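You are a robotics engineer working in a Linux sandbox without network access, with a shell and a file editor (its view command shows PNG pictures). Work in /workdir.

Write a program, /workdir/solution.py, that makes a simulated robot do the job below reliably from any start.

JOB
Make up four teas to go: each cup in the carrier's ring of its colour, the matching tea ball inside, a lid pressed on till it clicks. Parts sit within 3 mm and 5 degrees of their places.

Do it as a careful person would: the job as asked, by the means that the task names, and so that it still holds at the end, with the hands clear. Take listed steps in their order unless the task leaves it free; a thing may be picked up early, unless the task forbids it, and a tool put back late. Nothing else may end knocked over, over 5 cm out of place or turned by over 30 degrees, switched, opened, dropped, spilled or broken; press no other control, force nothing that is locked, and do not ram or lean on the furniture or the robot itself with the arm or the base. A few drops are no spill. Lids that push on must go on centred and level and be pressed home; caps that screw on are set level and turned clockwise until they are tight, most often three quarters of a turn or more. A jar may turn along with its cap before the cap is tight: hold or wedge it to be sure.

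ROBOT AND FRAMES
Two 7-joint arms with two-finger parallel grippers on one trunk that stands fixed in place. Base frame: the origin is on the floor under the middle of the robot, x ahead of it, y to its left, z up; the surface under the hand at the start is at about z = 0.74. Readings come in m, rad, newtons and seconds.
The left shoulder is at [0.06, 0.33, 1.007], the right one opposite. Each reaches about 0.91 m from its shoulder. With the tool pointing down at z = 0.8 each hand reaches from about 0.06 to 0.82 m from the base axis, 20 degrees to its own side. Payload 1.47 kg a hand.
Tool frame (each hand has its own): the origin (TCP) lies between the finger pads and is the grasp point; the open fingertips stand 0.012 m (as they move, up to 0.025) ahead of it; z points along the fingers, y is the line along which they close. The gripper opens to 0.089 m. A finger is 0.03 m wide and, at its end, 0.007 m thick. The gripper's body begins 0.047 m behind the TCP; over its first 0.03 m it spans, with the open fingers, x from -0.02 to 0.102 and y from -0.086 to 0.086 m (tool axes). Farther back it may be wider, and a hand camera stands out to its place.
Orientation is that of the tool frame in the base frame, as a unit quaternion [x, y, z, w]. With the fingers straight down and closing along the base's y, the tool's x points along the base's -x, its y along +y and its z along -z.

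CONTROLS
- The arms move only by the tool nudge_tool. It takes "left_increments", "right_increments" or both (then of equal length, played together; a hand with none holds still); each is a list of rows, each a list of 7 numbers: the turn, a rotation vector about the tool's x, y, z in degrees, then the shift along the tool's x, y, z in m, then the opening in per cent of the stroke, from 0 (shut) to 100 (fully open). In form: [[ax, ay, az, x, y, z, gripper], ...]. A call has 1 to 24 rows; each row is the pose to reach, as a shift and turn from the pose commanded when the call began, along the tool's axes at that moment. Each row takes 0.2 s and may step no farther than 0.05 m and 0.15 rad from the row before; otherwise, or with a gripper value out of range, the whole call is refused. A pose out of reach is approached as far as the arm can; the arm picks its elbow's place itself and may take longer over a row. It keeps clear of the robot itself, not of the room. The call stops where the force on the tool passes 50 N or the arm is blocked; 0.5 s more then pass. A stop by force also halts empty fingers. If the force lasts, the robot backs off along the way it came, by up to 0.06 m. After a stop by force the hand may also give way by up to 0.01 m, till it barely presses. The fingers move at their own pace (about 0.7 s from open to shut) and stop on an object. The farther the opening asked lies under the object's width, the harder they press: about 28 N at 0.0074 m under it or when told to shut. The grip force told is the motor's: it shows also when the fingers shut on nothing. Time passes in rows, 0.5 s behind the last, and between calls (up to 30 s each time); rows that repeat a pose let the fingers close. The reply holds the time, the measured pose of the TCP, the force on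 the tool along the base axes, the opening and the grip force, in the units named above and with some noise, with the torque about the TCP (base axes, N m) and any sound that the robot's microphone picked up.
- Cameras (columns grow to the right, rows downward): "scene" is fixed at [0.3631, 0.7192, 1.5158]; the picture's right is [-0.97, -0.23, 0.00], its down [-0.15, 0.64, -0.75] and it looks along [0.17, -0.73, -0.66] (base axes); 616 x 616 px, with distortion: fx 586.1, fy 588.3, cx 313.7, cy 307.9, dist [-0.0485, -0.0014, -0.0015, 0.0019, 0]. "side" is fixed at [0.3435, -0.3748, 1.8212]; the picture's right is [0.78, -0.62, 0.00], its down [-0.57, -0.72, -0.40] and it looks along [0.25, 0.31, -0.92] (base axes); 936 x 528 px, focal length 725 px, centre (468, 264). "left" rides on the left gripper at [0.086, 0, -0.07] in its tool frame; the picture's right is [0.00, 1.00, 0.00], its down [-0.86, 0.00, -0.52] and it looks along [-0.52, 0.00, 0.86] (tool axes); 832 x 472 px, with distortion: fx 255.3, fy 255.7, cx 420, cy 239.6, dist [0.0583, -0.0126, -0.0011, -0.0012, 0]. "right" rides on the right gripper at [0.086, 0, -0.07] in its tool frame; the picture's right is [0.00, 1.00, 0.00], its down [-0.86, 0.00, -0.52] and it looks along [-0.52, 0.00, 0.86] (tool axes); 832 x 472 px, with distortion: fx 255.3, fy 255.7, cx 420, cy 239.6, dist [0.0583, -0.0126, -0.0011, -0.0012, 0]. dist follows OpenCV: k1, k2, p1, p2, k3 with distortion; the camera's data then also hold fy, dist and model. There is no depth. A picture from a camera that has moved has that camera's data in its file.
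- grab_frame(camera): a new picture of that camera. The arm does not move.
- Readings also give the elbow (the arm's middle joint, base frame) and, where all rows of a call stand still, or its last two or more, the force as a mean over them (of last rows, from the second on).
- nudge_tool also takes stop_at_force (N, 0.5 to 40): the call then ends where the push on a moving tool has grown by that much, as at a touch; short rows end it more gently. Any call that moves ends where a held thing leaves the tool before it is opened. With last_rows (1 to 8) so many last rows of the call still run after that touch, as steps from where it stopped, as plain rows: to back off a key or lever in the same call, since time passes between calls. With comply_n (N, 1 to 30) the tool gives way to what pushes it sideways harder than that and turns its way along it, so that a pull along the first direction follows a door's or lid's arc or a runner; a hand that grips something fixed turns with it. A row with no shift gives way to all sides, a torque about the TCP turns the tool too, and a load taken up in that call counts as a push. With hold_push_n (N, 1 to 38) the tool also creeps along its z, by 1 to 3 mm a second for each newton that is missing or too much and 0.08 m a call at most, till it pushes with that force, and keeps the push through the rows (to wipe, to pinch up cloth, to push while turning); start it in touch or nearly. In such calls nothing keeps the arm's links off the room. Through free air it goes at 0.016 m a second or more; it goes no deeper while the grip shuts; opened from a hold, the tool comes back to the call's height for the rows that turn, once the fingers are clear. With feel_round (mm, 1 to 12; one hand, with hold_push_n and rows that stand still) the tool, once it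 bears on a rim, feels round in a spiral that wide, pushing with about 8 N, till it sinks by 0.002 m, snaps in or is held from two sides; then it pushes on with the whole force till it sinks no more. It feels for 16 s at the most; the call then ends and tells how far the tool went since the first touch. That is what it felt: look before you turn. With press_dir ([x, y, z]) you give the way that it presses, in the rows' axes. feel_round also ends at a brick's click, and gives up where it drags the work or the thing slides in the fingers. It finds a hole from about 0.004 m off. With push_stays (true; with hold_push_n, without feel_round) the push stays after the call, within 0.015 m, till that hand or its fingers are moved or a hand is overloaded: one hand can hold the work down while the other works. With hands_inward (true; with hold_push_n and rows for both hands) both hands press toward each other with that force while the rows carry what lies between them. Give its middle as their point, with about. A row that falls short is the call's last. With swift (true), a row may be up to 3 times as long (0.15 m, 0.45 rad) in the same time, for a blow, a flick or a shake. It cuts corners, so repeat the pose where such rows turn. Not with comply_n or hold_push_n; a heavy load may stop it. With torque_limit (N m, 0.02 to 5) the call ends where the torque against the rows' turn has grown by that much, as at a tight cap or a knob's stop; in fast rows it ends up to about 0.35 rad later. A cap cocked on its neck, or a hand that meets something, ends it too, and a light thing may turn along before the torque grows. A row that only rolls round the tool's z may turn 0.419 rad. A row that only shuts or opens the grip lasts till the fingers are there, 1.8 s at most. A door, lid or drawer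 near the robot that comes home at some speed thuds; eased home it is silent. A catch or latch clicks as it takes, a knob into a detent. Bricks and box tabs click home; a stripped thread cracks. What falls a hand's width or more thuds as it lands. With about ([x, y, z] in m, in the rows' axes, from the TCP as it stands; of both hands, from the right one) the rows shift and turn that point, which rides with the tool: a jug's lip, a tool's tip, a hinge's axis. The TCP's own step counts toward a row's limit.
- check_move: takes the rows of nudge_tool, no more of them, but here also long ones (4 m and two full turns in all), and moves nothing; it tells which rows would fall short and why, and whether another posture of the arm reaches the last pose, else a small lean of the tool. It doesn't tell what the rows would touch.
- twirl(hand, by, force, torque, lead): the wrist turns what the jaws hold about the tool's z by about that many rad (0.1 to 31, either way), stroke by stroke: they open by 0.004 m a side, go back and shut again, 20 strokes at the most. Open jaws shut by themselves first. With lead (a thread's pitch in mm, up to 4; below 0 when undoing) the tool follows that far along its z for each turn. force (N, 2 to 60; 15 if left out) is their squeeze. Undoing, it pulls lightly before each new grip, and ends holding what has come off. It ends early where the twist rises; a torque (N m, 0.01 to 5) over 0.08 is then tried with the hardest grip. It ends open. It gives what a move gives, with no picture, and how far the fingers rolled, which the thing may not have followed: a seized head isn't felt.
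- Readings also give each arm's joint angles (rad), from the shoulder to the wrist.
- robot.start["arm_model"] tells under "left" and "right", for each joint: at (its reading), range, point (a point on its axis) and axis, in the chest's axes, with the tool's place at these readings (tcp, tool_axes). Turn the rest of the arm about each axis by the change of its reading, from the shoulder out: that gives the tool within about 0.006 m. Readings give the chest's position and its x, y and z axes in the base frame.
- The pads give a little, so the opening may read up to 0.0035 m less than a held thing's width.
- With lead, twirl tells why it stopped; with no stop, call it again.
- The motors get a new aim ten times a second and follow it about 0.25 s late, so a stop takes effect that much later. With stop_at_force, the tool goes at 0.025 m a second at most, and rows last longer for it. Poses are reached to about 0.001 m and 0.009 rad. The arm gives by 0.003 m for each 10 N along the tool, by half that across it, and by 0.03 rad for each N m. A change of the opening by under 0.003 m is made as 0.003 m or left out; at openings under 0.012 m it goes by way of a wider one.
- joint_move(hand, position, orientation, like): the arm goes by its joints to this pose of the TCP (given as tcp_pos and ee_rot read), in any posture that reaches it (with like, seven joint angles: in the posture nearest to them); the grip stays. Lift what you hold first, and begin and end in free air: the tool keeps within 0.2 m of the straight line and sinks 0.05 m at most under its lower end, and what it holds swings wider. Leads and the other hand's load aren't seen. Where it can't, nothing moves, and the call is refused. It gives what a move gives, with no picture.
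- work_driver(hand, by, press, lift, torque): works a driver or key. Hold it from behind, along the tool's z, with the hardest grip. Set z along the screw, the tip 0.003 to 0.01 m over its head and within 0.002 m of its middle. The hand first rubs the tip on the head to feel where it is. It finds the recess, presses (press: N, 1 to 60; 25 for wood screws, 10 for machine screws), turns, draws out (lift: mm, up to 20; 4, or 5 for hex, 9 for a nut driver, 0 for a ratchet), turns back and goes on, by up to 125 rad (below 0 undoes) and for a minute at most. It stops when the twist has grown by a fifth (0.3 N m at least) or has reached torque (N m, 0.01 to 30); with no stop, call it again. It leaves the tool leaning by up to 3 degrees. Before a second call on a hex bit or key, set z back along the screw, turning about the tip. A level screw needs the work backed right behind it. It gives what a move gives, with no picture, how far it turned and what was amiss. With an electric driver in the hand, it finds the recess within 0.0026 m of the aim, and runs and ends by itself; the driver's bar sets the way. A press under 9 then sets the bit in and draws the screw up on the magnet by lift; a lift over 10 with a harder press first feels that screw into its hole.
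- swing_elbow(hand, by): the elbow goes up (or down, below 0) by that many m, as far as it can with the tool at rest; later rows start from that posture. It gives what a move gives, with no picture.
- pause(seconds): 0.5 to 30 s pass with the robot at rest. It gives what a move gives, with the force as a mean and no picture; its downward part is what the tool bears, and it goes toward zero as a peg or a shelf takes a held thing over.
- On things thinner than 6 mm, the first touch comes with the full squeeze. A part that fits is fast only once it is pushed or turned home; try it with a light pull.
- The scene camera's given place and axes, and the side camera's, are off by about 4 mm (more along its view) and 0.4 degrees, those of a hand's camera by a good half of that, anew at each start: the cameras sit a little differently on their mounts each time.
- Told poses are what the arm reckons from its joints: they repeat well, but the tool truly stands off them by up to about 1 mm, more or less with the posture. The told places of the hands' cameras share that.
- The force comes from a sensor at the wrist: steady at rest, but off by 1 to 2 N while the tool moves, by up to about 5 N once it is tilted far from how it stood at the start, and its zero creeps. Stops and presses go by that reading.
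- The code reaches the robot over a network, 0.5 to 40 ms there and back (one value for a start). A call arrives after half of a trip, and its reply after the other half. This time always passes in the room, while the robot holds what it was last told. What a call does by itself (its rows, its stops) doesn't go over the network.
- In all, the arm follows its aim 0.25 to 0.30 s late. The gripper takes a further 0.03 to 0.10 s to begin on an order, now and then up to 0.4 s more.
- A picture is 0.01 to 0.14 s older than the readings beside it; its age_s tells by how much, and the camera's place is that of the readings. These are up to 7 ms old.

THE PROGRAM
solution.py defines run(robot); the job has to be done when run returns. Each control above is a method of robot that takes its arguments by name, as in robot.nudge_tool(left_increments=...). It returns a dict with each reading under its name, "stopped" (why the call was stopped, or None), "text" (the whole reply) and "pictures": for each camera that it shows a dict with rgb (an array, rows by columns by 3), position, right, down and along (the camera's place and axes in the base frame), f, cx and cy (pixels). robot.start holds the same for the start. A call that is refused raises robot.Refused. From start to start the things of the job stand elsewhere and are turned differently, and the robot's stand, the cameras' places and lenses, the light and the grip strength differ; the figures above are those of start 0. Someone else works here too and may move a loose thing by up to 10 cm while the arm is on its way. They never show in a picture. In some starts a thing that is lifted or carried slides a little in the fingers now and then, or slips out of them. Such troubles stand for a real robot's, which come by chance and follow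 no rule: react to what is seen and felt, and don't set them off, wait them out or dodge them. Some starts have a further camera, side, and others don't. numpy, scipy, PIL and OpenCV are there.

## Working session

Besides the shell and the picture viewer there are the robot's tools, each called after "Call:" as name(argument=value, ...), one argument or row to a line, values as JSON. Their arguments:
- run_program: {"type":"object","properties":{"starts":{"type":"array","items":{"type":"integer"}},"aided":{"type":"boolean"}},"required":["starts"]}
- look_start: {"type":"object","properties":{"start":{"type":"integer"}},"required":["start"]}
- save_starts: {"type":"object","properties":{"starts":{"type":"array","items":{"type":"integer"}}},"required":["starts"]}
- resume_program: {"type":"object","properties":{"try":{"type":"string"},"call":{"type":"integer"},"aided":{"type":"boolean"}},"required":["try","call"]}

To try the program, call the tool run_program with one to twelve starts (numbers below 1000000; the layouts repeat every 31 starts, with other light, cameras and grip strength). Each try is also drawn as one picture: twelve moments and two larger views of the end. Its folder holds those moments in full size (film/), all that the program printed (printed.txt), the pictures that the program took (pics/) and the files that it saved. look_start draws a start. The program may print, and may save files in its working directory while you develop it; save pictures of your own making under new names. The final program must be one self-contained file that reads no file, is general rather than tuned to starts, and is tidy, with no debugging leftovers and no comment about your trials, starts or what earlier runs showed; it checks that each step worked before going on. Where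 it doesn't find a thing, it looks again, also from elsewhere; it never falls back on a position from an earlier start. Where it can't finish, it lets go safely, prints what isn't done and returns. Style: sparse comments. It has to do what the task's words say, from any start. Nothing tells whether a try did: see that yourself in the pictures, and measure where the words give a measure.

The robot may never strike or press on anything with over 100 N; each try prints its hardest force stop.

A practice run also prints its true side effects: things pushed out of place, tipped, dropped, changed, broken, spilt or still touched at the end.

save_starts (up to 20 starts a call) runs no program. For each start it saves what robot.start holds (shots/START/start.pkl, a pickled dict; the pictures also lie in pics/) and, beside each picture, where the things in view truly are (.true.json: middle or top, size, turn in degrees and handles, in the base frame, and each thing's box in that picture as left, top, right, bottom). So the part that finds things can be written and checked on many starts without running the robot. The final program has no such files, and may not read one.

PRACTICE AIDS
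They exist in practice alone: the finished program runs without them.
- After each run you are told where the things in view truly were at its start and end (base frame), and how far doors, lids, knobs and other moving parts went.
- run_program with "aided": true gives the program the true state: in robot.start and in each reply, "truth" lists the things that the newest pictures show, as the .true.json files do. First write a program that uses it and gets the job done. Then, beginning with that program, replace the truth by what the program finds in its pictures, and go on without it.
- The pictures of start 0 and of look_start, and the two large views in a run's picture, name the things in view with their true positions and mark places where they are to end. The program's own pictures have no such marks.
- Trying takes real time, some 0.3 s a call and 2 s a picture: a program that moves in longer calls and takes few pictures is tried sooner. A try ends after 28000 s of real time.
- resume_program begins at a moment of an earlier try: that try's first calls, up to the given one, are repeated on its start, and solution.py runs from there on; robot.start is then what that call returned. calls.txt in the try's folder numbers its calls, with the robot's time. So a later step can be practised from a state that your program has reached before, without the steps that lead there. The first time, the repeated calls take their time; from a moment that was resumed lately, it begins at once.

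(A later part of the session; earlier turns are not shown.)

```bash
cd /workdir && cat src/40_plan.py
```

```text
# A grasp puts the point at `height` on the part's axis at `point` of the tool frame; `tilt` is the tool's at set-down.
Jaws = namedtuple("Jaws", "width opening shut release")
Grasp = namedtuple("Grasp", "style jaws tilt height point cost")
Plan = namedtuple("Plan", "cost arm grasp pick spot")
JAWS = {"cup": Jaws(0.056, 0.08, 0.051, 0.076), "base": Jaws(0.048, 0.072, 0.042, 0.068),
        "ball": Jaws(0.025, 0.044, 0.0, 0.04), "knob": Jaws(0.008, 0.024, 0.0, 0.013),
        "lid": Jaws(0.047, 0.066, 0.039, 0.062)}
HALF_WAY = {"cup": 83, "ball": 43}
BALL_TILT = deg(10.5)
TILT_RANGE = deg([-30, 58])


def grasps(thing):
    """The ways to take an upright part from above."""
    jaws = JAWS[thing.kind]
    tip = fingertip(jaws.width)
    if thing.kind == "cup":
        for tilt, depth in itertools.product(deg([0, 8, 15, 22, 30, 37, 44, 50, 58]), (0.019, 0.009)):
            yield Grasp("rim", jaws, tilt, 0.0695, (0, 0, tip - depth), tilt + 0.6 * (depth < 0.01))
    elif thing.kind == "lid":
        for tilt in deg([0, 5, 10, 14, 18, 25, 32, 40, 48, 56]):
            aside = -0.009 * min(1, tilt / deg(25))
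            yield Grasp("boss", jaws, tilt, 0.011 + (0.0155 + aside) * np.sin(tilt), (aside, 0, tip), 2 * tilt)
    else:
        knob = JAWS["knob"]
        for tilt in deg([0, 4, 8, 10, 11, 12, 13, 14, 16, 18, 20, 23, 26]):
            yield Grasp("knob", knob, tilt, 0.0236, (-0.02 * tilt, 0, fingertip(knob.width)),
                        6 * tilt + 3 * (tilt > BALL_TILT))
        for tilt in deg([0, 15, 25, 32, 39, 45, 51, 58]):
            yield Grasp("body", jaws, tilt, 0.0105, (-0.009 * min(1, tilt / deg(30)), 0, tip - 0.005), 0.5 + tilt)


def grasps_across(thing, yaw, tilt):
    """The grasps of a toppled part that stand it up, or turn it half way, or else leave it as it lies."""
    x, _, z = thing.axis @ Pose((0, 0, 0), yaw, tilt).R
    needed, jaws = np.arctan2(x, -z), JAWS[thing.kind]
    options = [(14 + abs(tilt), tilt)]
    for rest in deg([0, HALF_WAY.get(thing.kind, 0)]):
        wanted = needed - np.sign(needed) * rest
        final = np.clip(wanted, *TILT_RANGE)
        if abs(wanted - final) < deg(16) and thing.axis[2] < np.cos(1.4 * rest):
            options.append((4 * rest + 5 * abs(wanted - final) + (4 if thing.kind == "lid" else 0.3) * abs(final), final))
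    cost, final = min(options)
    if thing.kind == "cup":
        holds = [(jaws, 0.0695, 0.014)] * int(abs(needed) < deg(115)) + [(JAWS["base"], 0.014, 0.012)] * int(abs(needed) > deg(75))
    else:
        holds = [(jaws, 0.0105, 0.004) if thing.kind == "ball" else (jaws, 0.011 + 0.0155 * abs(np.sin(needed)), 0.0)]
    return [Grasp("across", jaws, final, height, (0, 0, fingertip(jaws.width) - depth), cost) for jaws, height, depth in holds]


def pose_for(point_in_world, point_in_tool, *angles):
    pose = Pose((0, 0, 0), *angles)
    return pose.moved(point_in_world - pose.R @ np.asarray(point_in_tool))


def lowest_of_hand(pose, width):
    return pose.to_world(hand_points(width))[:, 2].min()


def lift_of(thing, seat):
    """How far above its place a part has to be before it can come in from the side."""
    if seat is None:
        return 0.03
    return {"cup": 0.044, "ball": 0.079, "lid": 0.022}[thing.kind]


class Planner:
    def __init__(self, world, arms):
        self.world, self.arms = world, arms

    def clearance(self, arm, pose, opening, ignore=(), hold=None):
        points = pose.to_world(hand_points(round(opening, 3)))
        wrist = arm.wrist(pose)
        forearm = np.array([wrist, wrist + 0.1 * unit(arm.shoulder + 0.3 * UP - wrist)])
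        gap = min(0.05, points[:, 2].min() - TABLE + 0.02, wrist[2] - 0.055 - TABLE)
        if hold:
            load = held_at(hold, pose).outline()
            points, ignore, gap = np.vstack([points, load]), (*ignore, hold.thing), min(gap, load[:, 2].min() - TABLE)
        low = points[points[:, 2] < TABLE + 0.15]
        for body in self.world.obstacles():
            near = points if isinstance(body, Card) else low
            if body in ignore or not len(near) or (isinstance(body, Thing) and apart(body.foot, pose.p) > 0.4):
                continue
            gap = min(gap, body.distance(near).min(), body.distance(forearm).min() - 0.055)
        return gap

    def best_yaw(self, arm, point, in_tool, tilt, lift, opening, ignore, yaws=None, after=None):
        """The cheapest pose that has the tool's point at this point, and that can be left upward."""
        middle = arm.outward(point)
        if yaws is None:
            yaws = middle + deg(np.arange(-120, 121, 15) if tilt < deg(12) else np.arange(-84, 85, 6))
        options = []
        for yaw in yaws:
            pose = pose_for(point, in_tool, yaw, tilt)
            stretch = max(arm.stretch(pose), arm.stretch(pose.moved(lift * UP)))
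            if stretch <= MAX_STRETCH:
                options.append((0.12 * (yaw - middle) ** 2 + 15 * max(0, stretch - EASY_STRETCH)
                                + (0.1 * abs(yaw - after.yaw) if after else 0), pose))
        best = (np.inf, None)
        for cost, pose in sorted(options, key=lambda option: option[0]):
            if cost >= best[0]:
                break
            cost += 12 * max(arm.strain(step) for step in (after or pose).steps_to(pose, 0.06, 0.35))
            if cost >= best[0]:
                continue
            gap = min(self.clearance(arm, pose.moved(up * UP), opening, ignore) for up in (0, 0.025))
            cost += 100 * max(0, 0.018 - gap)
            if gap > 0.002 and cost < best[0]:
                best = (cost, pose)
        return best

    def setting(self, arm, hold, foot, seat, after):
        """The cheapest pose that sets the held thing down with its foot at this place."""
        ignore = [hold.thing] + [thing for thing in self.world.things if seat and thing.seat == seat]
        lift = lift_of(hold.thing, seat)
        if seat and hold.thing.kind == "ball":
            # A ball need not hover straight above the cup's wide mouth.
            ignore, lift = ignore + [self.world.carrier], 0.02
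        return self.best_yaw(arm, foot, hold.foot, hold.lean[0], lift, hold.grasp.jaws.width + 0.014, ignore, after=after)

    def pickings(self, thing):
        """The ways to take a part, the cheapest first."""
        plans = []
        for arm in self.arms:
            if thing.upright:
                options = [(grasp, grasp.tilt, None) for grasp in grasps(thing)]
            else:
                middle, azimuth = arm.outward(thing.foot), np.arctan2(thing.axis[1], thing.axis[0])
                yaws = [yaw for yaw in azimuth + np.pi * np.arange(-1, 4) if abs(yaw - middle) < deg(130)]
                options = [(grasp, tilt, [yaw]) for yaw in yaws for tilt in np.linspace(*TILT_RANGE, 12)
                           for grasp in grasps_across(thing, yaw, tilt)]
            for grasp, tilt, yaws in options:
                cost, pick = self.best_yaw(arm, thing.at(grasp.height), grasp.point, tilt, 0.04,
                                           grasp.jaws.opening, [thing], yaws)
                if pick and lowest_of_hand(pick, grasp.jaws.width) > TABLE + 0.001:
                    cost += grasp.cost + 0.5 * apart(thing.foot, arm.shoulder) + thing.failures[arm, grasp]
                    plans.append(Plan(cost, arm, grasp, pick, None))
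        return sorted(plans, key=lambda plan: plan.cost)

    def direct(self, thing, seat):
        """The best way to take a part and put it into its seat in one go."""
        best = None
        for plan in self.pickings(thing):
            if best and plan.cost >= best.cost:
                break
            if plan.grasp.style == "body" or plan.grasp.tilt > deg(31 if thing.kind == "cup" else 27):
                continue
            hold = hold_of(thing, plan.pick, plan.grasp)
            cost = plan.cost + self.setting(plan.arm, hold, self.world.place_of(thing, seat), seat, plan.pick)[0]
            if cost < (best.cost if best else np.inf):
                best = plan._replace(cost=cost)
        return best

    def staged(self, thing, seat):
        """A way to bring a part to a free spot of the table from which it can go straight to its seat."""
        goal = self.world.place_of(thing, seat)
        spots = sorted(self.world.free_spots(thing), key=lambda spot: apart(spot, thing.foot) + 0.3 * apart(spot, goal))
        plans = self.pickings(thing)[:3]
        best = None
        for rank, spot in enumerate(spots):
            if min(apart(spot, arm.shoulder) for arm in self.arms) > 0.69:
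                continue
            if best and rank > best[1] + 12:
                break
            for plan in plans:
                hold = hold_of(thing, plan.pick, plan.grasp)
                cost = plan.cost + self.setting(plan.arm, hold, spot, None, plan.pick)[0]
                if np.isfinite(cost):
                    with self.world.supposing(gone=thing):
                        then = self.direct(thing.placed(spot, UP), seat)
                    cost += (then.cost if then else np.inf) + 3 * apart(spot, thing.foot)
                    if cost < (best[0].cost if best else np.inf):
                        best = (plan._replace(cost=cost, spot=spot), best[1] if best else rank)
                    break
        return best and best[0]

    def righting(self, thing):
        """A way to take a toppled part to a roomy spot of the table."""
        options = []
        for plan in self.pickings(thing)[:6]:
            hold, pose = hold_of(thing, plan.pick, plan.grasp), Pose((0, 0, 0), 0.0, plan.grasp.tilt)
            load = held_at(hold, pose)
            rise = load.foot[2] - min(load.outline()[:, 2].min(), lowest_of_hand(pose, plan.grasp.jaws.width))
            for spot in self.world.free_spots(thing, 0.09)[::2] + rise * UP:
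                reach = apart(spot, plan.arm.shoulder)
                if reach < 0.69 and spot[1] * plan.arm.sign > -0.1:
                    cost = plan.cost + self.setting(plan.arm, hold, spot, None, plan.pick)[0]
                    options.append(plan._replace(cost=cost + apart(spot, thing.foot) + 3 * abs(reach - 0.5), spot=spot))
        return min((plan for plan in options if np.isfinite(plan.cost)), key=lambda plan: plan.cost, default=None)

    def plan(self, thing, seat):
        if not thing.upright:
            return self.righting(thing)
        direct = self.direct(thing, seat)
        if direct and (direct.cost < 3.0 or thing.moves > 2):
            return direct
        staged = self.staged(thing, seat)
        return staged if not direct or (staged and staged.cost + 0.5 < direct.cost) else direct

    def shut_in(self):
        """The balls and lids that could not be reached once the cups stand in the carrier."""
        carrier = self.world.carrier
        cups = [Thing("cup", seat, carrier.ring(seat, CARRIER_FLOOR)) for seat in COLOURS]
        with self.world.supposing(added=cups):
            return [thing for thing in self.world.things if thing.kind != "cup" and not thing.seat
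                    and thing.foot[0] > carrier.origin[0] + CARRIER_HALF and not self.pickings(thing)]

    def nudging(self, thing, target, arms):
        """The best way to take hold of a part where it is seated."""
        ignore = [other for other in self.world.things if other.seat == thing.seat] + [self.world.carrier]
        plans = []
        for arm, grasp in itertools.product(arms, grasps(thing)):
            options = [(grasp, thing.at(grasp.height), None, 0.0)]
            if thing.kind == "ball":
                # The fingers have to stay near the middle of the cup.
                options, offset = [], (thing.foot - target) * [1, 1, 0]
                for yaw in arm.outward(target) + deg(np.arange(-90, 91, 15)) if grasp.style == "knob" else ():
                    closing = heading(yaw + np.pi / 2)
                    aside = offset @ closing
                    options.append((grasp._replace(jaws=grasp.jaws._replace(opening=0.013 + 2 * abs(aside))),
                                    thing.at(grasp.height) - (offset + aside * closing) / 2, [yaw], 400 * abs(aside)))
            for grasp, point, yaws, extra in options:
                cost, pick = self.best_yaw(arm, point, grasp.point, grasp.tilt, 0.04, grasp.jaws.opening, ignore, yaws)
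                if pick:
                    plans.append(Plan(cost + extra + grasp.cost + 0.5 * apart(point, arm.shoulder), arm, grasp, pick, None))
        if not plans:
            raise Trouble(f"no way to take hold of the {thing}")
        return min(plans, key=lambda plan: plan.cost)

    def route(self, arm, goal):
        """Waypoints to the goal: up, across and down, as low as is clear."""
        start, hold = arm.pose, arm.held
        opening = arm.width if hold else arm.opening
        wanted = 0.014 if hold else 0.025
        wanted = min(wanted, self.clearance(arm, goal, opening, hold=hold) - 0.003)
        floor = max(start.p[2], goal.p[2]) if hold else max(min(start.p[2], goal.p[2]), TABLE + 0.135)
        best = (-np.inf, None)
        for back, up in sorted(itertools.product((0, 0.06, 0.14), np.arange(0, 0.17, 0.02)), key=sum):
            ends = [end.at_height(max(floor + up, end.p[2])) for end in (start, goal)]
            across = [end.moved(back * heading(arm.outward(end.p))) for end in ends] if back else []
            way = [arm.within_reach(pose) for pose in (ends[0], *across, ends[1])]
            gap = np.inf
            for pose in (step for a, b in zip(way, way[1:]) for step in a.steps_to(b, 0.02, 0.2)):
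                gap = min(gap, self.clearance(arm, arm.within_reach(pose), opening, hold=hold))
                if gap <= best[0]:
                    break
            if gap > best[0]:
                best = (gap, way)
            if gap >= wanted:
                break
        if best[0] < 0.0:
            raise Trouble("no clear way for the arm")
        stops = [start] + best[1] + [goal]
        return [b for a, b in zip(stops, stops[1:])
                if b is goal or np.linalg.norm(b.p - a.p) + np.abs(b.angles - a.angles).sum() > 0.002]
```

```bash
cd /workdir && cat src/50_job.py
```

```text
AIMED_FOR, TOLERATED = 0.0017, 0.0025
ATTEMPTS = 8
VANTAGE_POINTS = [(0.42, 0.2), (0.72, 0.35), (0.72, 0.1), (0.5, 0.5), (0.33, 0.0), (0.8, 0.5), (0.33, 0.4), (0.58, 0.25)]


class Job:
    def __init__(self, robot):
        self.robot, self.world = robot, World()
        self.arms = [Arm(robot, "left"), Arm(robot, "right")]
        self.planner = Planner(self.world, self.arms)
        self.done, self.attempts = set(), Counter()

    def other(self, arm):
        return self.arms[1 - self.arms.index(arm)]

    def picture(self, arm):
        return View(self.robot.grab_frame(camera=arm.side)["pictures"][arm.side], arm, self.other(arm))

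    def look(self, arm, survey=False):
        view = self.picture(arm)
        if survey:
            self.world.map_table(view)
            self.world.find_card()
        self.world.observe(view)
        return view

    def travel(self, arm, goal):
        for _ in range(2):
            stopped = arm.move(*self.planner.route(arm, goal), stride=0.03 if arm.held else 0.045, rest=1)
            self.check_hold(arm)
            if not stopped:
                return arm.settle(goal, 0.003)
            if "left the tool" not in stopped:
                break
        raise Trouble(f"the {arm.side} arm was stopped: {stopped}")

    def check_hold(self, arm):
        if arm.held and not arm.gripping:
            raise Trouble(f"the {arm.held.thing} slipped out")

    def park(self, arm):
        place = np.array([0.58, arm.sign * 0.57, 0.99])
        pose = Pose(place, arm.outward(place))
        if arm.off(pose) > 0.01:
            self.travel(arm, pose)
        if arm.twisted(deg(55)):
            arm.reposture(pose)

    def call_up(self, arm):
        """Makes room for one arm to work."""
        self.park(self.other(arm))
        if arm.twisted(deg(95)):
            self.park(arm)

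    def hover(self, arm, point, height):
        """Brings the camera straight above a point, or as near as it gets."""
        eye = np.array([point[0], point[1], TABLE + height])
        arm.opening = arm.opening if arm.held else STROKE
        pose = self.planner.best_yaw(arm, eye, CAMERA, deg(18), 0.0, arm.opening, (), after=arm.pose)[1]
        while not pose or self.planner.clearance(arm, pose, arm.opening, hold=arm.held) < 0.002:
            pose = arm.within_reach(pose_for(eye, CAMERA, arm.outward(eye), deg(30)))
            eye = eye + 0.02 * heading(arm.outward(eye)) + 0.005 * UP
        self.travel(arm, pose)

    def overlook(self, arm, point, height=0.25):
        self.hover(arm, point, height)
        return self.look(arm)

    def tour(self, near=None, arms=None):
        """Takes a hand to one vantage point after another: the nearest first, or else the least seen."""
        arms = arms or self.arms
        stops = [(arm, (x, arm.sign * y)) for arm in arms for x, y in VANTAGE_POINTS]
        if near is not None:
            stops.append((min(arms, key=lambda arm: apart(arm.shoulder, near)), tuple(near)))
        while stops:
            arm, point = min(stops, key=lambda stop: -self.world.unexplored(stop[1]) if near is None else apart(stop[1], near))
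            stops.remove((arm, point))
            try:
                self.call_up(arm)
                self.hover(arm, point, 0.31)
            except Trouble:
                continue
            yield arm

    def search(self, found, near=None, arms=None):
        """Looks from one place after another until `found` says so."""
        for arm in () if found() else self.tour(near, arms):
            self.look(arm, survey=True)
            if found():
                break
        return found()

    def survey(self):
        """Maps the table and finds how each hand's camera sits."""
        for arm in self.arms:
            self.park(arm)
        for arm in self.arms:
            self.look(arm, survey=True)
        for arm in [arm for arm in self.arms if not arm.mount.any()]:
            self.call_up(arm)
            place = np.array([0.56, arm.sign * 0.3, 1.0])
            self.travel(arm, Pose(place, arm.outward(place), deg(42)))
            self.look(arm, survey=True)
            if not self.search(lambda: self.world.carrier, (0.6, 0.0), [arm]):
                raise Trouble("the carrier was not found")
            self.calibrate(arm)
        self.search(lambda: all(self.world.count(kind) >= len(COLOURS) for kind in KINDS))

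    def calibrate(self, arm):
        for _ in range(3):
            views, before = [], self.world.carrier.origin
            for turn, back in ((65, 0.125), (0, 0.17), (-65, 0.125)):
                middle = self.world.carrier.to_world(CARRIER_TOP * UP)
                yaw = arm.outward(middle) + arm.sign * deg(turn)
                self.travel(arm, arm.within_reach(pose_for(middle, (0.03, 0, back), yaw)))
                views.append(self.look(arm, survey=True))
            if apart(before, self.world.carrier.origin) < 0.015 and self.world.calibrate(arm, views):
                return
        raise Trouble(f"the {arm.side} camera's views of the carrier do not agree")

    def examine(self, thing):
        """Finds a part that may have fallen, and how it lies."""
        world = self.world
        if thing in world.things:
            world.things.remove(thing)
        for arm in self.tour(thing.foot):
            guesses = world.postures(self.picture(arm), thing)
            if guesses:
                middle, views = guesses[0].middle, []
                for aside in (0.11, -0.11, 0.0):
                    outward = arm.outward(middle)
                    self.hover(arm, middle + aside * heading(outward + np.pi / 2) + 0.5 * abs(aside) * heading(outward),
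                               middle[2] - TABLE + 0.16 + 2 * RADIUS[thing.kind])
                    views.insert(0, self.picture(arm))
                if world.reinstate(thing, guesses[:3] + world.postures(views[0], thing)[:9], views):
                    return
        raise Trouble(f"the {thing} was not found")

    def approach(self, plan, thing):
        """Brings the open fingers round a part; returns False if it is no longer where the plan had it."""
        arm, planned, watched = plan.arm, thing.foot, thing.upright and not thing.seat
        self.call_up(arm)
        arm.opening = plan.grasp.jaws.opening
        self.travel(arm, plan.pick.moved(0.04 * UP))
        if watched and not self.still_at(arm, thing, planned, 0.008):
            return False
        pick, aimed = plan.pick.moved(thing.foot - planned), thing.foot
        arm.settle(pick.moved(0.04 * UP), 0.002)
        if arm.move(pick, stride=0.01, stop_at_force=4):
            raise Trouble(f"the fingers met something on their way to the {thing}")
        if watched and not self.still_at(arm, thing, aimed, 0.003):
            self.withdraw(arm)
            return False
        return True

    def still_at(self, arm, thing, place, within):
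        if thing in self.look(arm).found and apart(thing.foot, place) < within:
            return True
        self.robot.pause(seconds=1.0)
        return False

    def take(self, plan, thing):
        arm = plan.arm
        arm.grip(plan.grasp.jaws.shut)
        if not arm.gripping:
            arm.grip(plan.grasp.jaws.opening)
            raise Trouble(f"the fingers shut beside the {thing}")
        hold = hold_of(thing, arm.pose, plan.grasp)
        arm.held = hold._replace(foot=hold.foot * [1, 0, 1])

    def aim(self, arm, foot):
        """The pose that has the held part ready to be set down, with its foot at this place."""
        return pose_for(foot, arm.held.foot, arm.pose.yaw, *arm.held.lean)

    def bring_over(self, arm, seat, spot):
        """Carries the held part to above its place, which is measured anew from there."""
        world, thing = self.world, arm.held.thing
        lift = lift_of(thing, seat) * UP
        for _ in range(4):
            foot = world.place_of(thing, seat, spot)
            pose = self.planner.setting(arm, arm.held, foot, seat, arm.pose)[1]
            if not pose:
                raise Trouble(f"no way to set the {thing} down")
            self.travel(arm, arm.within_reach(pose.moved(lift)))
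            view = self.look(arm)
            if not seat:
                return
            if world.carrier not in view.found:
                self.overlook(arm, world.carrier.origin, 0.31)
            elif apart(foot, world.place_of(thing, seat)) < 0.008:
                return
        raise Trouble("the carrier cannot be made out")

    def deliver(self, arm, seat, spot):
        thing = arm.held.thing
        for _ in range(3):
            self.bring_over(arm, seat, spot)
            place = self.set_down(arm, seat, spot)
            if place is not None:
                thing.foot, thing.axis, thing.seat, thing.doubt = place, UP, seat, 1.0
                thing.upset, thing.moves = arm.held.grasp.style == "across", thing.moves + 1
                return self.let_go(arm)
            above = self.world.place_of(thing, seat, spot) + lift_of(thing, seat) * UP
            arm.move(arm.within_reach(arm.pose.at_height(self.aim(arm, above).p[2])), stride=0.01)
            self.check_hold(arm)
        raise Trouble(f"the {thing} does not go down into its place")

    def set_down(self, arm, seat, spot):
        """Lowers the held part till it stands; returns where, or None if it did not get there."""
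        thing = arm.held.thing
        place = self.world.place_of(thing, seat, spot)
        arm.settle(arm.within_reach(self.aim(arm, place + (lift_of(thing, seat) - 0.005) * UP)))
        # A tilted hand would wedge in the cup, so it lets the ball go a little short of the floor.
        short = max(0.0, 0.04 * (abs(arm.pose.tilt) - BALL_TILT - deg(1))) * bool(seat and thing.kind == "ball")
        if seat:
            if self.lower(arm, place + (short + 0.011) * UP):
                return None
            if thing.kind == "lid":
                self.look(arm)
                place = self.world.place_of(thing, seat)
            arm.settle(self.aim(arm, place + (short + 0.009) * UP), 0.0005)
        self.lower(arm, place + (short or -0.003) * UP)
        if seat and thing.kind == "lid":
            return place if self.press(arm, place) else None
        return place if arm.carried().foot[2] < place[2] + short + (0.006 if seat else 0.012) else None

    def lower(self, arm, foot):
        """Brings the held part down to this place; tells whether it touched something."""
        touched = arm.move(self.aim(arm, foot), stride=0.01, rest=1, stop_at_force=2.5)
        self.check_hold(arm)
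        return bool(touched)

    def press(self, arm, place):
        """Presses the lid till it clicks; leaning inward makes up for the arm's giving way outward."""
        way = (unit(0.28 * heading(arm.outward(arm.p)) - UP) @ arm.R).tolist()
        arm.heard.clear()
        for force in (12, 18, 22, 26, 30):
            arm.stand(4, hold_push_n=force, press_dir=way)
            if "snap" in arm.heard or arm.carried().foot[2] > place[2] + 0.0045:
                break
        arm.stand(3, hold_push_n=2, press_dir=way)
        return "snap" in arm.heard

    def let_go(self, arm):
        arm.grip(arm.held.grasp.jaws.release)
        arm.held = None
        self.withdraw(arm)

    def withdraw(self, arm):
        pose = arm.within_reach(arm.pose.at_height(max(arm.p[2] + 0.04, TABLE + 0.13)))
        if arm.move(pose, stride=0.02, rest=1):
            arm.move(pose, stride=0.02, rest=1)
        arm.raise_elbow()

    def carry(self, plan, thing, seat):
        """Brings a part to its seat, or to the plan's spot on the table."""
        arm, goal = plan.arm, seat if plan.spot is None else None
        try:
            if not self.approach(plan, thing):
                thing.upset = self.attempts[thing.kind, seat] > 2
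                self.overlook(arm, thing.foot)
                return
            self.take(plan, thing)
            arm.move(arm.pose.moved(0.02 * UP), stride=0.01)
            self.check_hold(arm)
            self.deliver(arm, goal, plan.spot)
        except Trouble:
            thing.failures[arm, plan.grasp] += 1
            thing.upset = not thing.seat
            raise
        if goal:
            self.inspect(arm, seat)

    def fetch(self, kind, seat):
        world = self.world
        if not self.search(lambda: world.loose(kind, seat)):
            self.attempts[kind, seat] += ATTEMPTS // 2
            self.examine(Thing(kind, WHITE if kind == "lid" else seat, world.carrier.origin))
        things = sorted(world.loose(kind, seat), key=lambda thing: (
            apart(thing.foot, world.carrier.ring(seat)) + thing.misses if kind == "lid" else -thing.last_seen))
        for thing in (self.planner.shut_in() if kind == "cup" else []) + things:
            goal = seat if thing.kind == "lid" else thing.colour
            plan = self.planner.plan(thing, goal) if thing.kind == kind else self.planner.staged(thing, goal)
            if plan:
                return self.carry(plan, thing, goal)
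        if things:
            raise Trouble("there is no way to take it")

    def recentre(self, kind, seat):
        """Slides a seated part into the middle."""
        thing = self.world.seated("lid", seat) or self.world.seated(kind, seat)
        arm = self.planner.nudging(thing, self.target(thing), self.arms).arm
        self.call_up(arm)
        if thing in self.inspect(arm, seat).found and thing not in self.done:
            plan = self.planner.nudging(thing, self.target(thing), [arm])
            thing.nudges += 1
            self.approach(plan, thing)
            self.take(plan, thing)
            for _ in range(3):
                error = (self.target(thing) - arm.carried().foot) * [1, 1, 0]
                if np.linalg.norm(error) > 0.0004:
                    arm.move(arm.pose.moved(error), rest=1, stop_at_force=4)
            shift = (arm.carried().foot - thing.foot) * [1, 1, 0]
            for rider in self.world.riders(thing):
                rider.foot = rider.foot + shift
            self.let_go(arm)
            self.inspect(arm, seat)

    def target(self, thing):
        return self.world.place_of(thing, thing.seat) if thing.kind == "ball" else self.world.carrier.ring(thing.seat)

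    def inspect(self, arm, seat):
        """Checks from straight above that the parts in one ring are there and centred."""
        world = self.world
        view = self.overlook(arm, world.carrier.ring(seat))
        if apart(view.origin, world.carrier.ring(seat)) > 0.02:
            view = self.overlook(arm, world.carrier.ring(seat))
        cup, ball, lid = (world.seated(kind, seat) for kind in KINDS)
        for thing in (lid,) if lid else (cup, ball):
            if thing in view.found and apart(thing.foot, self.target(thing)) < (TOLERATED if thing.nudges else AIMED_FOR):
                self.done.add(thing)
            else:
                self.done.discard(thing)
        if ball and ball in self.done and apart(ball.foot, world.carrier.ring(seat)) > TOLERATED:
            self.done.discard(lid or cup)
        return view

    def is_done(self, kind, seat):
        return self.world.seated(kind, seat) in self.done

    def free_hand(self, arm):
        """Leaves a hand empty and clear of the table after a step that failed."""
        if not arm.held:
            if arm.p[2] < TABLE + 0.12:
                self.withdraw(arm)
            return
        thing = arm.held.thing
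        if arm.gripping and not thing.seat:
            arm.move(arm.pose.at_height(max(arm.p[2], TABLE + 0.15)), stride=0.02)
            for spot in sorted(self.world.free_spots(thing), key=lambda spot: apart(spot, arm.p) + apart(spot, arm.shoulder)):
                if self.planner.setting(arm, arm.held, spot, None, arm.pose)[1]:
                    return self.deliver(arm, None, spot)
            arm.move(arm.pose.at_height(TABLE), stride=0.01, stop_at_force=2.5)
        if not thing.seat:
            thing.foot, thing.upset = arm.carried().foot, True
        self.let_go(arm)
        self.robot.pause(seconds=1.5)

    def next_step(self):
        for index, kind in enumerate(KINDS):
            seats = [seat for seat in COLOURS if not self.is_done(kind, seat) and self.attempts[kind, seat] < ATTEMPTS
                     and all(self.world.seated(earlier, seat) for earlier in KINDS[:index])]
            if seats:
                return kind, min(seats, key=lambda seat: (self.attempts[kind, seat] // 4,
                                                          -round(self.world.carrier.ring(seat)[0], 1)))
        return None

    def work(self):
        while step := self.next_step():
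            self.attempts[step] += 1
            try:
                for arm in self.arms:
                    self.free_hand(arm)
                for thing in [thing for thing in self.world.things if thing.upset]:
                    self.examine(thing)
                (self.recentre if self.world.seated(*step) else self.fetch)(*step)
            except Trouble as trouble:
                print(f"{COLOURS[step[1]]} {step[0]}: {trouble}")
                self.stand_down()

    def run(self):
        for _ in range(3):
            try:
                self.survey()
                break
            except Trouble as trouble:
                print(f"survey: {trouble}")
        if not self.world.carrier:
            return
        self.work()
        # Each finished tea is checked once more, now that its neighbours have been handled.
        for seat in COLOURS:
            if self.is_done("lid", seat):
                self.done.discard(self.world.seated("lid", seat))
                self.attempts["lid", seat] = ATTEMPTS // 2
        self.work()

    def stand_down(self):
        for step, arm in itertools.product((self.free_hand, self.park), self.arms):
            try:
                step(arm)
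            except Trouble as trouble:
                print(f"{arm.side} arm: {trouble}")


def run(robot):
    job = Job(robot)
    try:
        job.run()
    except Exception as error:
        print(f"gave up: {error!r}")
    job.stand_down()
    for kind, seat in itertools.product(KINDS, COLOURS):
        if not job.is_done(kind, seat):
            print(f"not done: the {kind} of the {COLOURS[seat]} tea")
```

```bash
cd /workdir && cat src/30_view.py
```

```text
CHROMA = {WOOD: (0, 0), WHITE: (-0.21, 0.19), RED: (0.62, 0.15), GREEN: (-0.6, -0.17),
          BLUE: (-0.55, 0.6), YELLOW: (0.03, -0.62)}
GLARE_MARGIN = 0.02
CELL = 0.003
GRID = np.stack(np.meshgrid(np.arange(0.2, 1.2, CELL), np.arange(-0.8, 0.85, CELL), [0.0], indexing="ij"), -1)[:, :, 0]
Outline = namedtuple("Outline", "body points corners normals top")
Fit = namedtuple("Fit", "motion seen match doubt")


def colour_labels(image):
    """A label for each pixel, by its hue relative to that of the table's wood."""
    smooth = cv2.GaussianBlur(image, (0, 0), 0.8)
    logs = np.log(smooth + 4)
    chroma = logs[..., [0, 2]] - logs[..., [1]]
    value = smooth.max(-1)
    samples, wood = chroma[::4, ::4][value[::4, ::4] > 45], np.array([0.19, -0.25])
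    for spread in (0.22, 0.15, 0.1):
        near = samples[np.linalg.norm(samples - wood, axis=1) < spread]
        if len(near) > 500:
            wood = np.median(near, axis=0)
    hues = (np.array([CHROMA[label] for label in range(DARK)]) + wood).astype(np.float32)
    scores = 2 * chroma @ hues.T - (hues ** 2).sum(1)
    scores[..., WHITE] -= GLARE_MARGIN
    labels = scores.argmax(-1).astype(np.uint8)
    labels[value < np.where(labels <= WHITE, 36, 16)] = DARK
    return labels


class View:
    """A picture from a hand's camera."""

    def __init__(self, picture, arm, other):
        self.image = np.asarray(picture["rgb"], np.float32)
        self.labels = colour_labels(self.image)
        self.size = np.array(self.labels.shape[::-1])
        self.arm, self.tool = arm, arm.R
        left, _, right = np.linalg.svd(np.array([picture[name] for name in ("right", "down", "along")], float))
        self.told = np.array(picture["position"], float), left @ right
        self.focal = np.array([picture["f"], picture.get("fy", picture["f"])], float)
        self.centre = np.array([picture["cx"], picture["cy"]], float)
        self.distortion = np.array(picture.get("dist", np.zeros(5)), float)
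        self.field = 1.25 * ((self.size / 2 / self.focal) ** 2).sum()
        self.mounted(arm.mount)
        self.found = set()
        self.robot = self.outlines(arm.hand_bodies()[:7] + other.hand_bodies() + other.link_bodies())

    def mounted(self, mount):
        self.slack = 0.0005 if mount.any() else 0.005
        self.origin = self.told[0] + self.tool @ mount[:3]
        self.axes = self.told[1] @ rotation(self.tool @ mount[3:]).T

    def project(self, points):
        """Pixels of points; NaN for those far outside the picture."""
        own = (points - self.origin) @ self.axes.T
        depth = np.maximum(own[..., 2], 1e-6)
        x, y = own[..., 0] / depth, own[..., 1] / depth
        r = x * x + y * y
        r = np.where(r < self.field, r, np.nan)
        k1, k2, p1, p2, k3 = self.distortion
        gain = 1 + r * (k1 + r * (k2 + r * k3))
        return np.stack([x * gain + 2 * p1 * x * y + p2 * (r + 2 * x * x),
                         y * gain + 2 * p2 * x * y + p1 * (r + 2 * y * y)], -1) * self.focal + self.centre

    def on_plane(self, pixel, z):
        flat = cv2.undistortPoints(((np.asarray(pixel, float) - self.centre) / self.focal).reshape(1, 1, 2),
                                   np.eye(3), self.distortion)
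        ray = np.append(flat, 1.0) @ self.axes
        return self.origin + ray * (z - self.origin[2]) / min(ray[2], -0.01)

    def inside(self, pixels, margin=0):
        return ((pixels >= margin) & (pixels <= self.size - 1 - margin)).all(-1)

    def labels_at(self, pixels):
        inside = self.inside(pixels)
        column, row = np.moveaxis(np.where(inside[..., None], pixels + 0.5, 0).astype(int), -1, 0)
        return np.where(inside, self.labels[row, column], DARK)

    def steepness(self, point):
        return np.arctan2(apart(point, self.origin), self.origin[2] - point[2])

    def outlines(self, bodies):
        found = []
        for body in bodies:
            pixels = self.project(body.points)
            valid = np.flatnonzero(np.isfinite(pixels[:, 0]))
            if len(valid) > 3 and self.inside(pixels[valid], -40).any():
                hull = valid[cv2.convexHull(pixels[valid].astype(np.float32), returnPoints=False)[:, 0]]
                sides = np.roll(pixels[hull], -1, 0) - pixels[hull]
                normals = sides[:, ::-1] * [1, -1] / (np.linalg.norm(sides, axis=1, keepdims=True) + 1e-9)
                found.append(Outline(body, body.points[hull], pixels[hull], normals, body.points[:, 2].max()))
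        return found

    @staticmethod
    def depth_in(outline, pixels):
        """How many pixels deep these lie within an outline."""
        return ((outline.normals * outline.corners).sum(1) - pixels @ outline.normals.T).min(-1)

    def hidden(self, points, label, blockers):
        """Which points lie behind something else, or in front of something of their own colour."""
        pixels = self.project(points)
        hidden, alike = ~self.inside(pixels, 4), np.zeros(len(points), bool)
        if not hidden.all():
            low, high = pixels[~hidden].min(0) - 4, pixels[~hidden].max(0) + 4
            for blocker in sorted(blockers, key=lambda outline: outline.top):
                if (blocker.corners.max(0) > low).all() and (blocker.corners.min(0) < high).all():
                    depth = self.depth_in(blocker, pixels)
                    hidden |= (depth > -2.5) & (blocker.top > points[:, 2] + 0.002)
                    alike = alike | (depth > -2.5) if blocker.body.label == label else alike & (depth < 2.5)
        return hidden | alike

    def contour(self, outline, blockers, window=None):
        """Evenly spaced points of an outline that are open to view, their normals, and their share of it."""
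        lengths = np.linalg.norm(np.roll(outline.corners, -1, 0) - outline.corners, axis=1)
        ends = np.cumsum(lengths)
        marks = np.linspace(0, ends[-1], int(np.clip(ends[-1] / 2.5, 16, 120)), endpoint=False)
        side = np.searchsorted(ends, marks, side="right")
        share = ((ends[side] - marks) / lengths[side])[:, None]
        points = share * outline.points[side] + (1 - share) * np.roll(outline.points, -1, 0)[side]
        open_ = ~self.hidden(points, outline.body.label, blockers)
        if window:
            open_ &= self.depth_in(window, self.project(points)) > 2.5
        return points[open_], outline.normals[side][open_], open_.mean()

    def edge_gaps(self, points, normals, label, reach):
        """How many pixels farther out the true edge of a patch of this colour lies; NaN where there is none."""
        pixels = self.project(points)
        steps = np.arange(-reach - 3, reach + 3) + 0.5
        runs = np.cumsum(self.labels_at(pixels[:, None] + steps[:, None] * normals[:, None]) == label, axis=1)
        runs = np.pad(runs, ((0, 0), (1, 0)))
        drop = 2 * runs[:, 3:-3] - runs[:, :-6] - runs[:, 6:]
        offsets = np.arange(-reach, reach + 1)
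        best = (drop - 0.9 * np.abs(offsets) / (reach + 1)).argmax(1)
        fine = offsets[best][:, None] + np.arange(-2.5, 2.6, 0.5)
        probes = (pixels[:, None] + fine[..., None] * normals[:, None]).astype(np.float32)
        colours = cv2.remap(self.image, probes[..., 0], probes[..., 1], cv2.INTER_LINEAR)
        slope = np.linalg.norm(colours[:, 2:] - colours[:, :-2], axis=-1)
        weight = np.maximum(slope - 0.6 * slope.max(1, keepdims=True), 0) + 1e-6
        gaps = (weight * fine[:, 1:-1]).sum(1) / weight.sum(1)
        return np.where(drop[np.arange(len(best)), best] >= 2, gaps, np.nan)

    def trace(self, bodies, blockers, reach, window=None):
        outlines = self.outlines(bodies)
        points, normals, gaps, seen = [np.zeros((0, 3))], [np.zeros((0, 2))], [np.zeros(0)], 0.0
        for outline in outlines:
            others = blockers + [other for other in outlines if other is not outline]
            some, outward, share = self.contour(outline, others, window)
            if len(some):
                points.append(some)
                normals.append(outward)
                gaps.append(self.edge_gaps(some, outward, outline.body.label, reach))
                seen = max(seen, share)
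        return np.vstack(points), np.vstack(normals), np.concatenate(gaps), seen

    def fit(self, bodies, pivot, freedoms, blockers, reaches=(9, 5, 2), window=None):
        """Moves bodies onto their edges in the picture. `freedoms` are twists, each as large as is likely."""
        freedoms = np.vstack([freedoms, np.r_[self.slack * unit(pivot - self.origin), 0, 0, 0]])
        amounts, prior = np.zeros(len(freedoms)), np.eye(len(freedoms))
        for reach in reaches:
            motion = Motion(pivot, amounts @ freedoms)
            moved = [body._replace(points=motion.apply(body.points)) for body in bodies]
            points, normals, gaps, seen = self.trace(moved, blockers, reach, window)
            found = np.isfinite(gaps)
            if found.sum() < 8:
                return Fit(Motion(pivot, np.zeros(6)), seen if len(gaps) >= 14 else 0.0, 0.0, 1.0)
            points, normals, wanted = points[found], normals[found], gaps[found]
            flows = freedoms[:, None, :3] + np.cross(freedoms[:, None, 3:], points - pivot)
            slopes = (((self.project(points + 0.01 * flows) - self.project(points)) * normals).sum(-1) / 0.01).T
            step, errors = 0, wanted
            for scale in np.geomspace(reach, max(0.6, reach / 4), 5):
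                weights = 0.5 / (1 + (errors / scale) ** 2)
                normal = slopes.T * weights @ slopes + prior
                step = np.linalg.solve(normal, slopes.T @ (weights * wanted) - amounts)
                errors = wanted - slopes @ step
            amounts = amounts + step
        spread = freedoms[:-1, :3].T @ np.linalg.inv(normal)[:-1, :-1] @ freedoms[:-1, :3]
        near = np.clip(0.0009 * self.focal[0] / np.linalg.norm(pivot - self.origin), 0.9, 2.0)
        return Fit(Motion(pivot, amounts[:-1] @ freedoms[:-1]), seen, (np.abs(errors) < near).sum() / len(gaps),
                   float(np.sqrt(np.linalg.eigvalsh(spread)[-1])))

    def covered(self, outlines, margin=3):
        mask = np.zeros(self.labels.shape, np.uint8)
        for outline in outlines:
            cv2.fillConvexPoly(mask, outline.corners.round().astype(np.int32), 1)
        return cv2.dilate(mask, np.ones((2 * margin + 1,) * 2, np.uint8)) > 0

    def plan_view(self, z):
        """The labels laid out on the grid at this height; dark where the robot is in the way."""
        labels = np.where(self.covered(self.robot), DARK, self.labels).astype(np.uint8)
        pixels = np.nan_to_num(self.project(GRID + z * UP), nan=-9).astype(np.float32)
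        return cv2.remap(labels, pixels[..., 0], pixels[..., 1], cv2.INTER_NEAREST, borderValue=DARK)

    def showing(self, body, blockers, window=None):
        """How often each label occurs on the part of a body that is open to view."""
        counts = np.zeros(DARK + 1, int)
        for outline in self.outlines([body]):
            middle = outline.points.mean(0)
            points = np.vstack([middle + share * (outline.points - middle) for share in (0.4, 0.6, 0.8)])
            pixels = self.project(points)
            open_ = self.inside(pixels) if window is None else self.depth_in(window, pixels) > 1
            for blocker in blockers:
                open_ &= (self.depth_in(blocker, pixels) < -1) | (blocker.top < points[:, 2])
            counts += np.bincount(self.labels_at(pixels[open_]), minlength=DARK + 1)
        return counts

    def patches(self, label, covered):
        """The middles of the patches of one colour that nothing known accounts for, with their radii."""
        mask = ((self.labels == label) & ~covered).astype(np.uint8)
        mask = cv2.morphologyEx(cv2.morphologyEx(mask, cv2.MORPH_CLOSE, np.ones((3, 3))), cv2.MORPH_OPEN, np.ones((3, 3)))
        depth = cv2.distanceTransform(np.pad(mask, 1), cv2.DIST_L2, 5)[1:-1, 1:-1]
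        peaks = (depth >= 3) & (depth >= cv2.dilate(depth, np.ones((15, 15))) - 0.7)
        return [(middle, depth[round(middle[1]), round(middle[0])])
                for middle in cv2.connectedComponentsWithStats(peaks.astype(np.uint8))[3][1:]]
```

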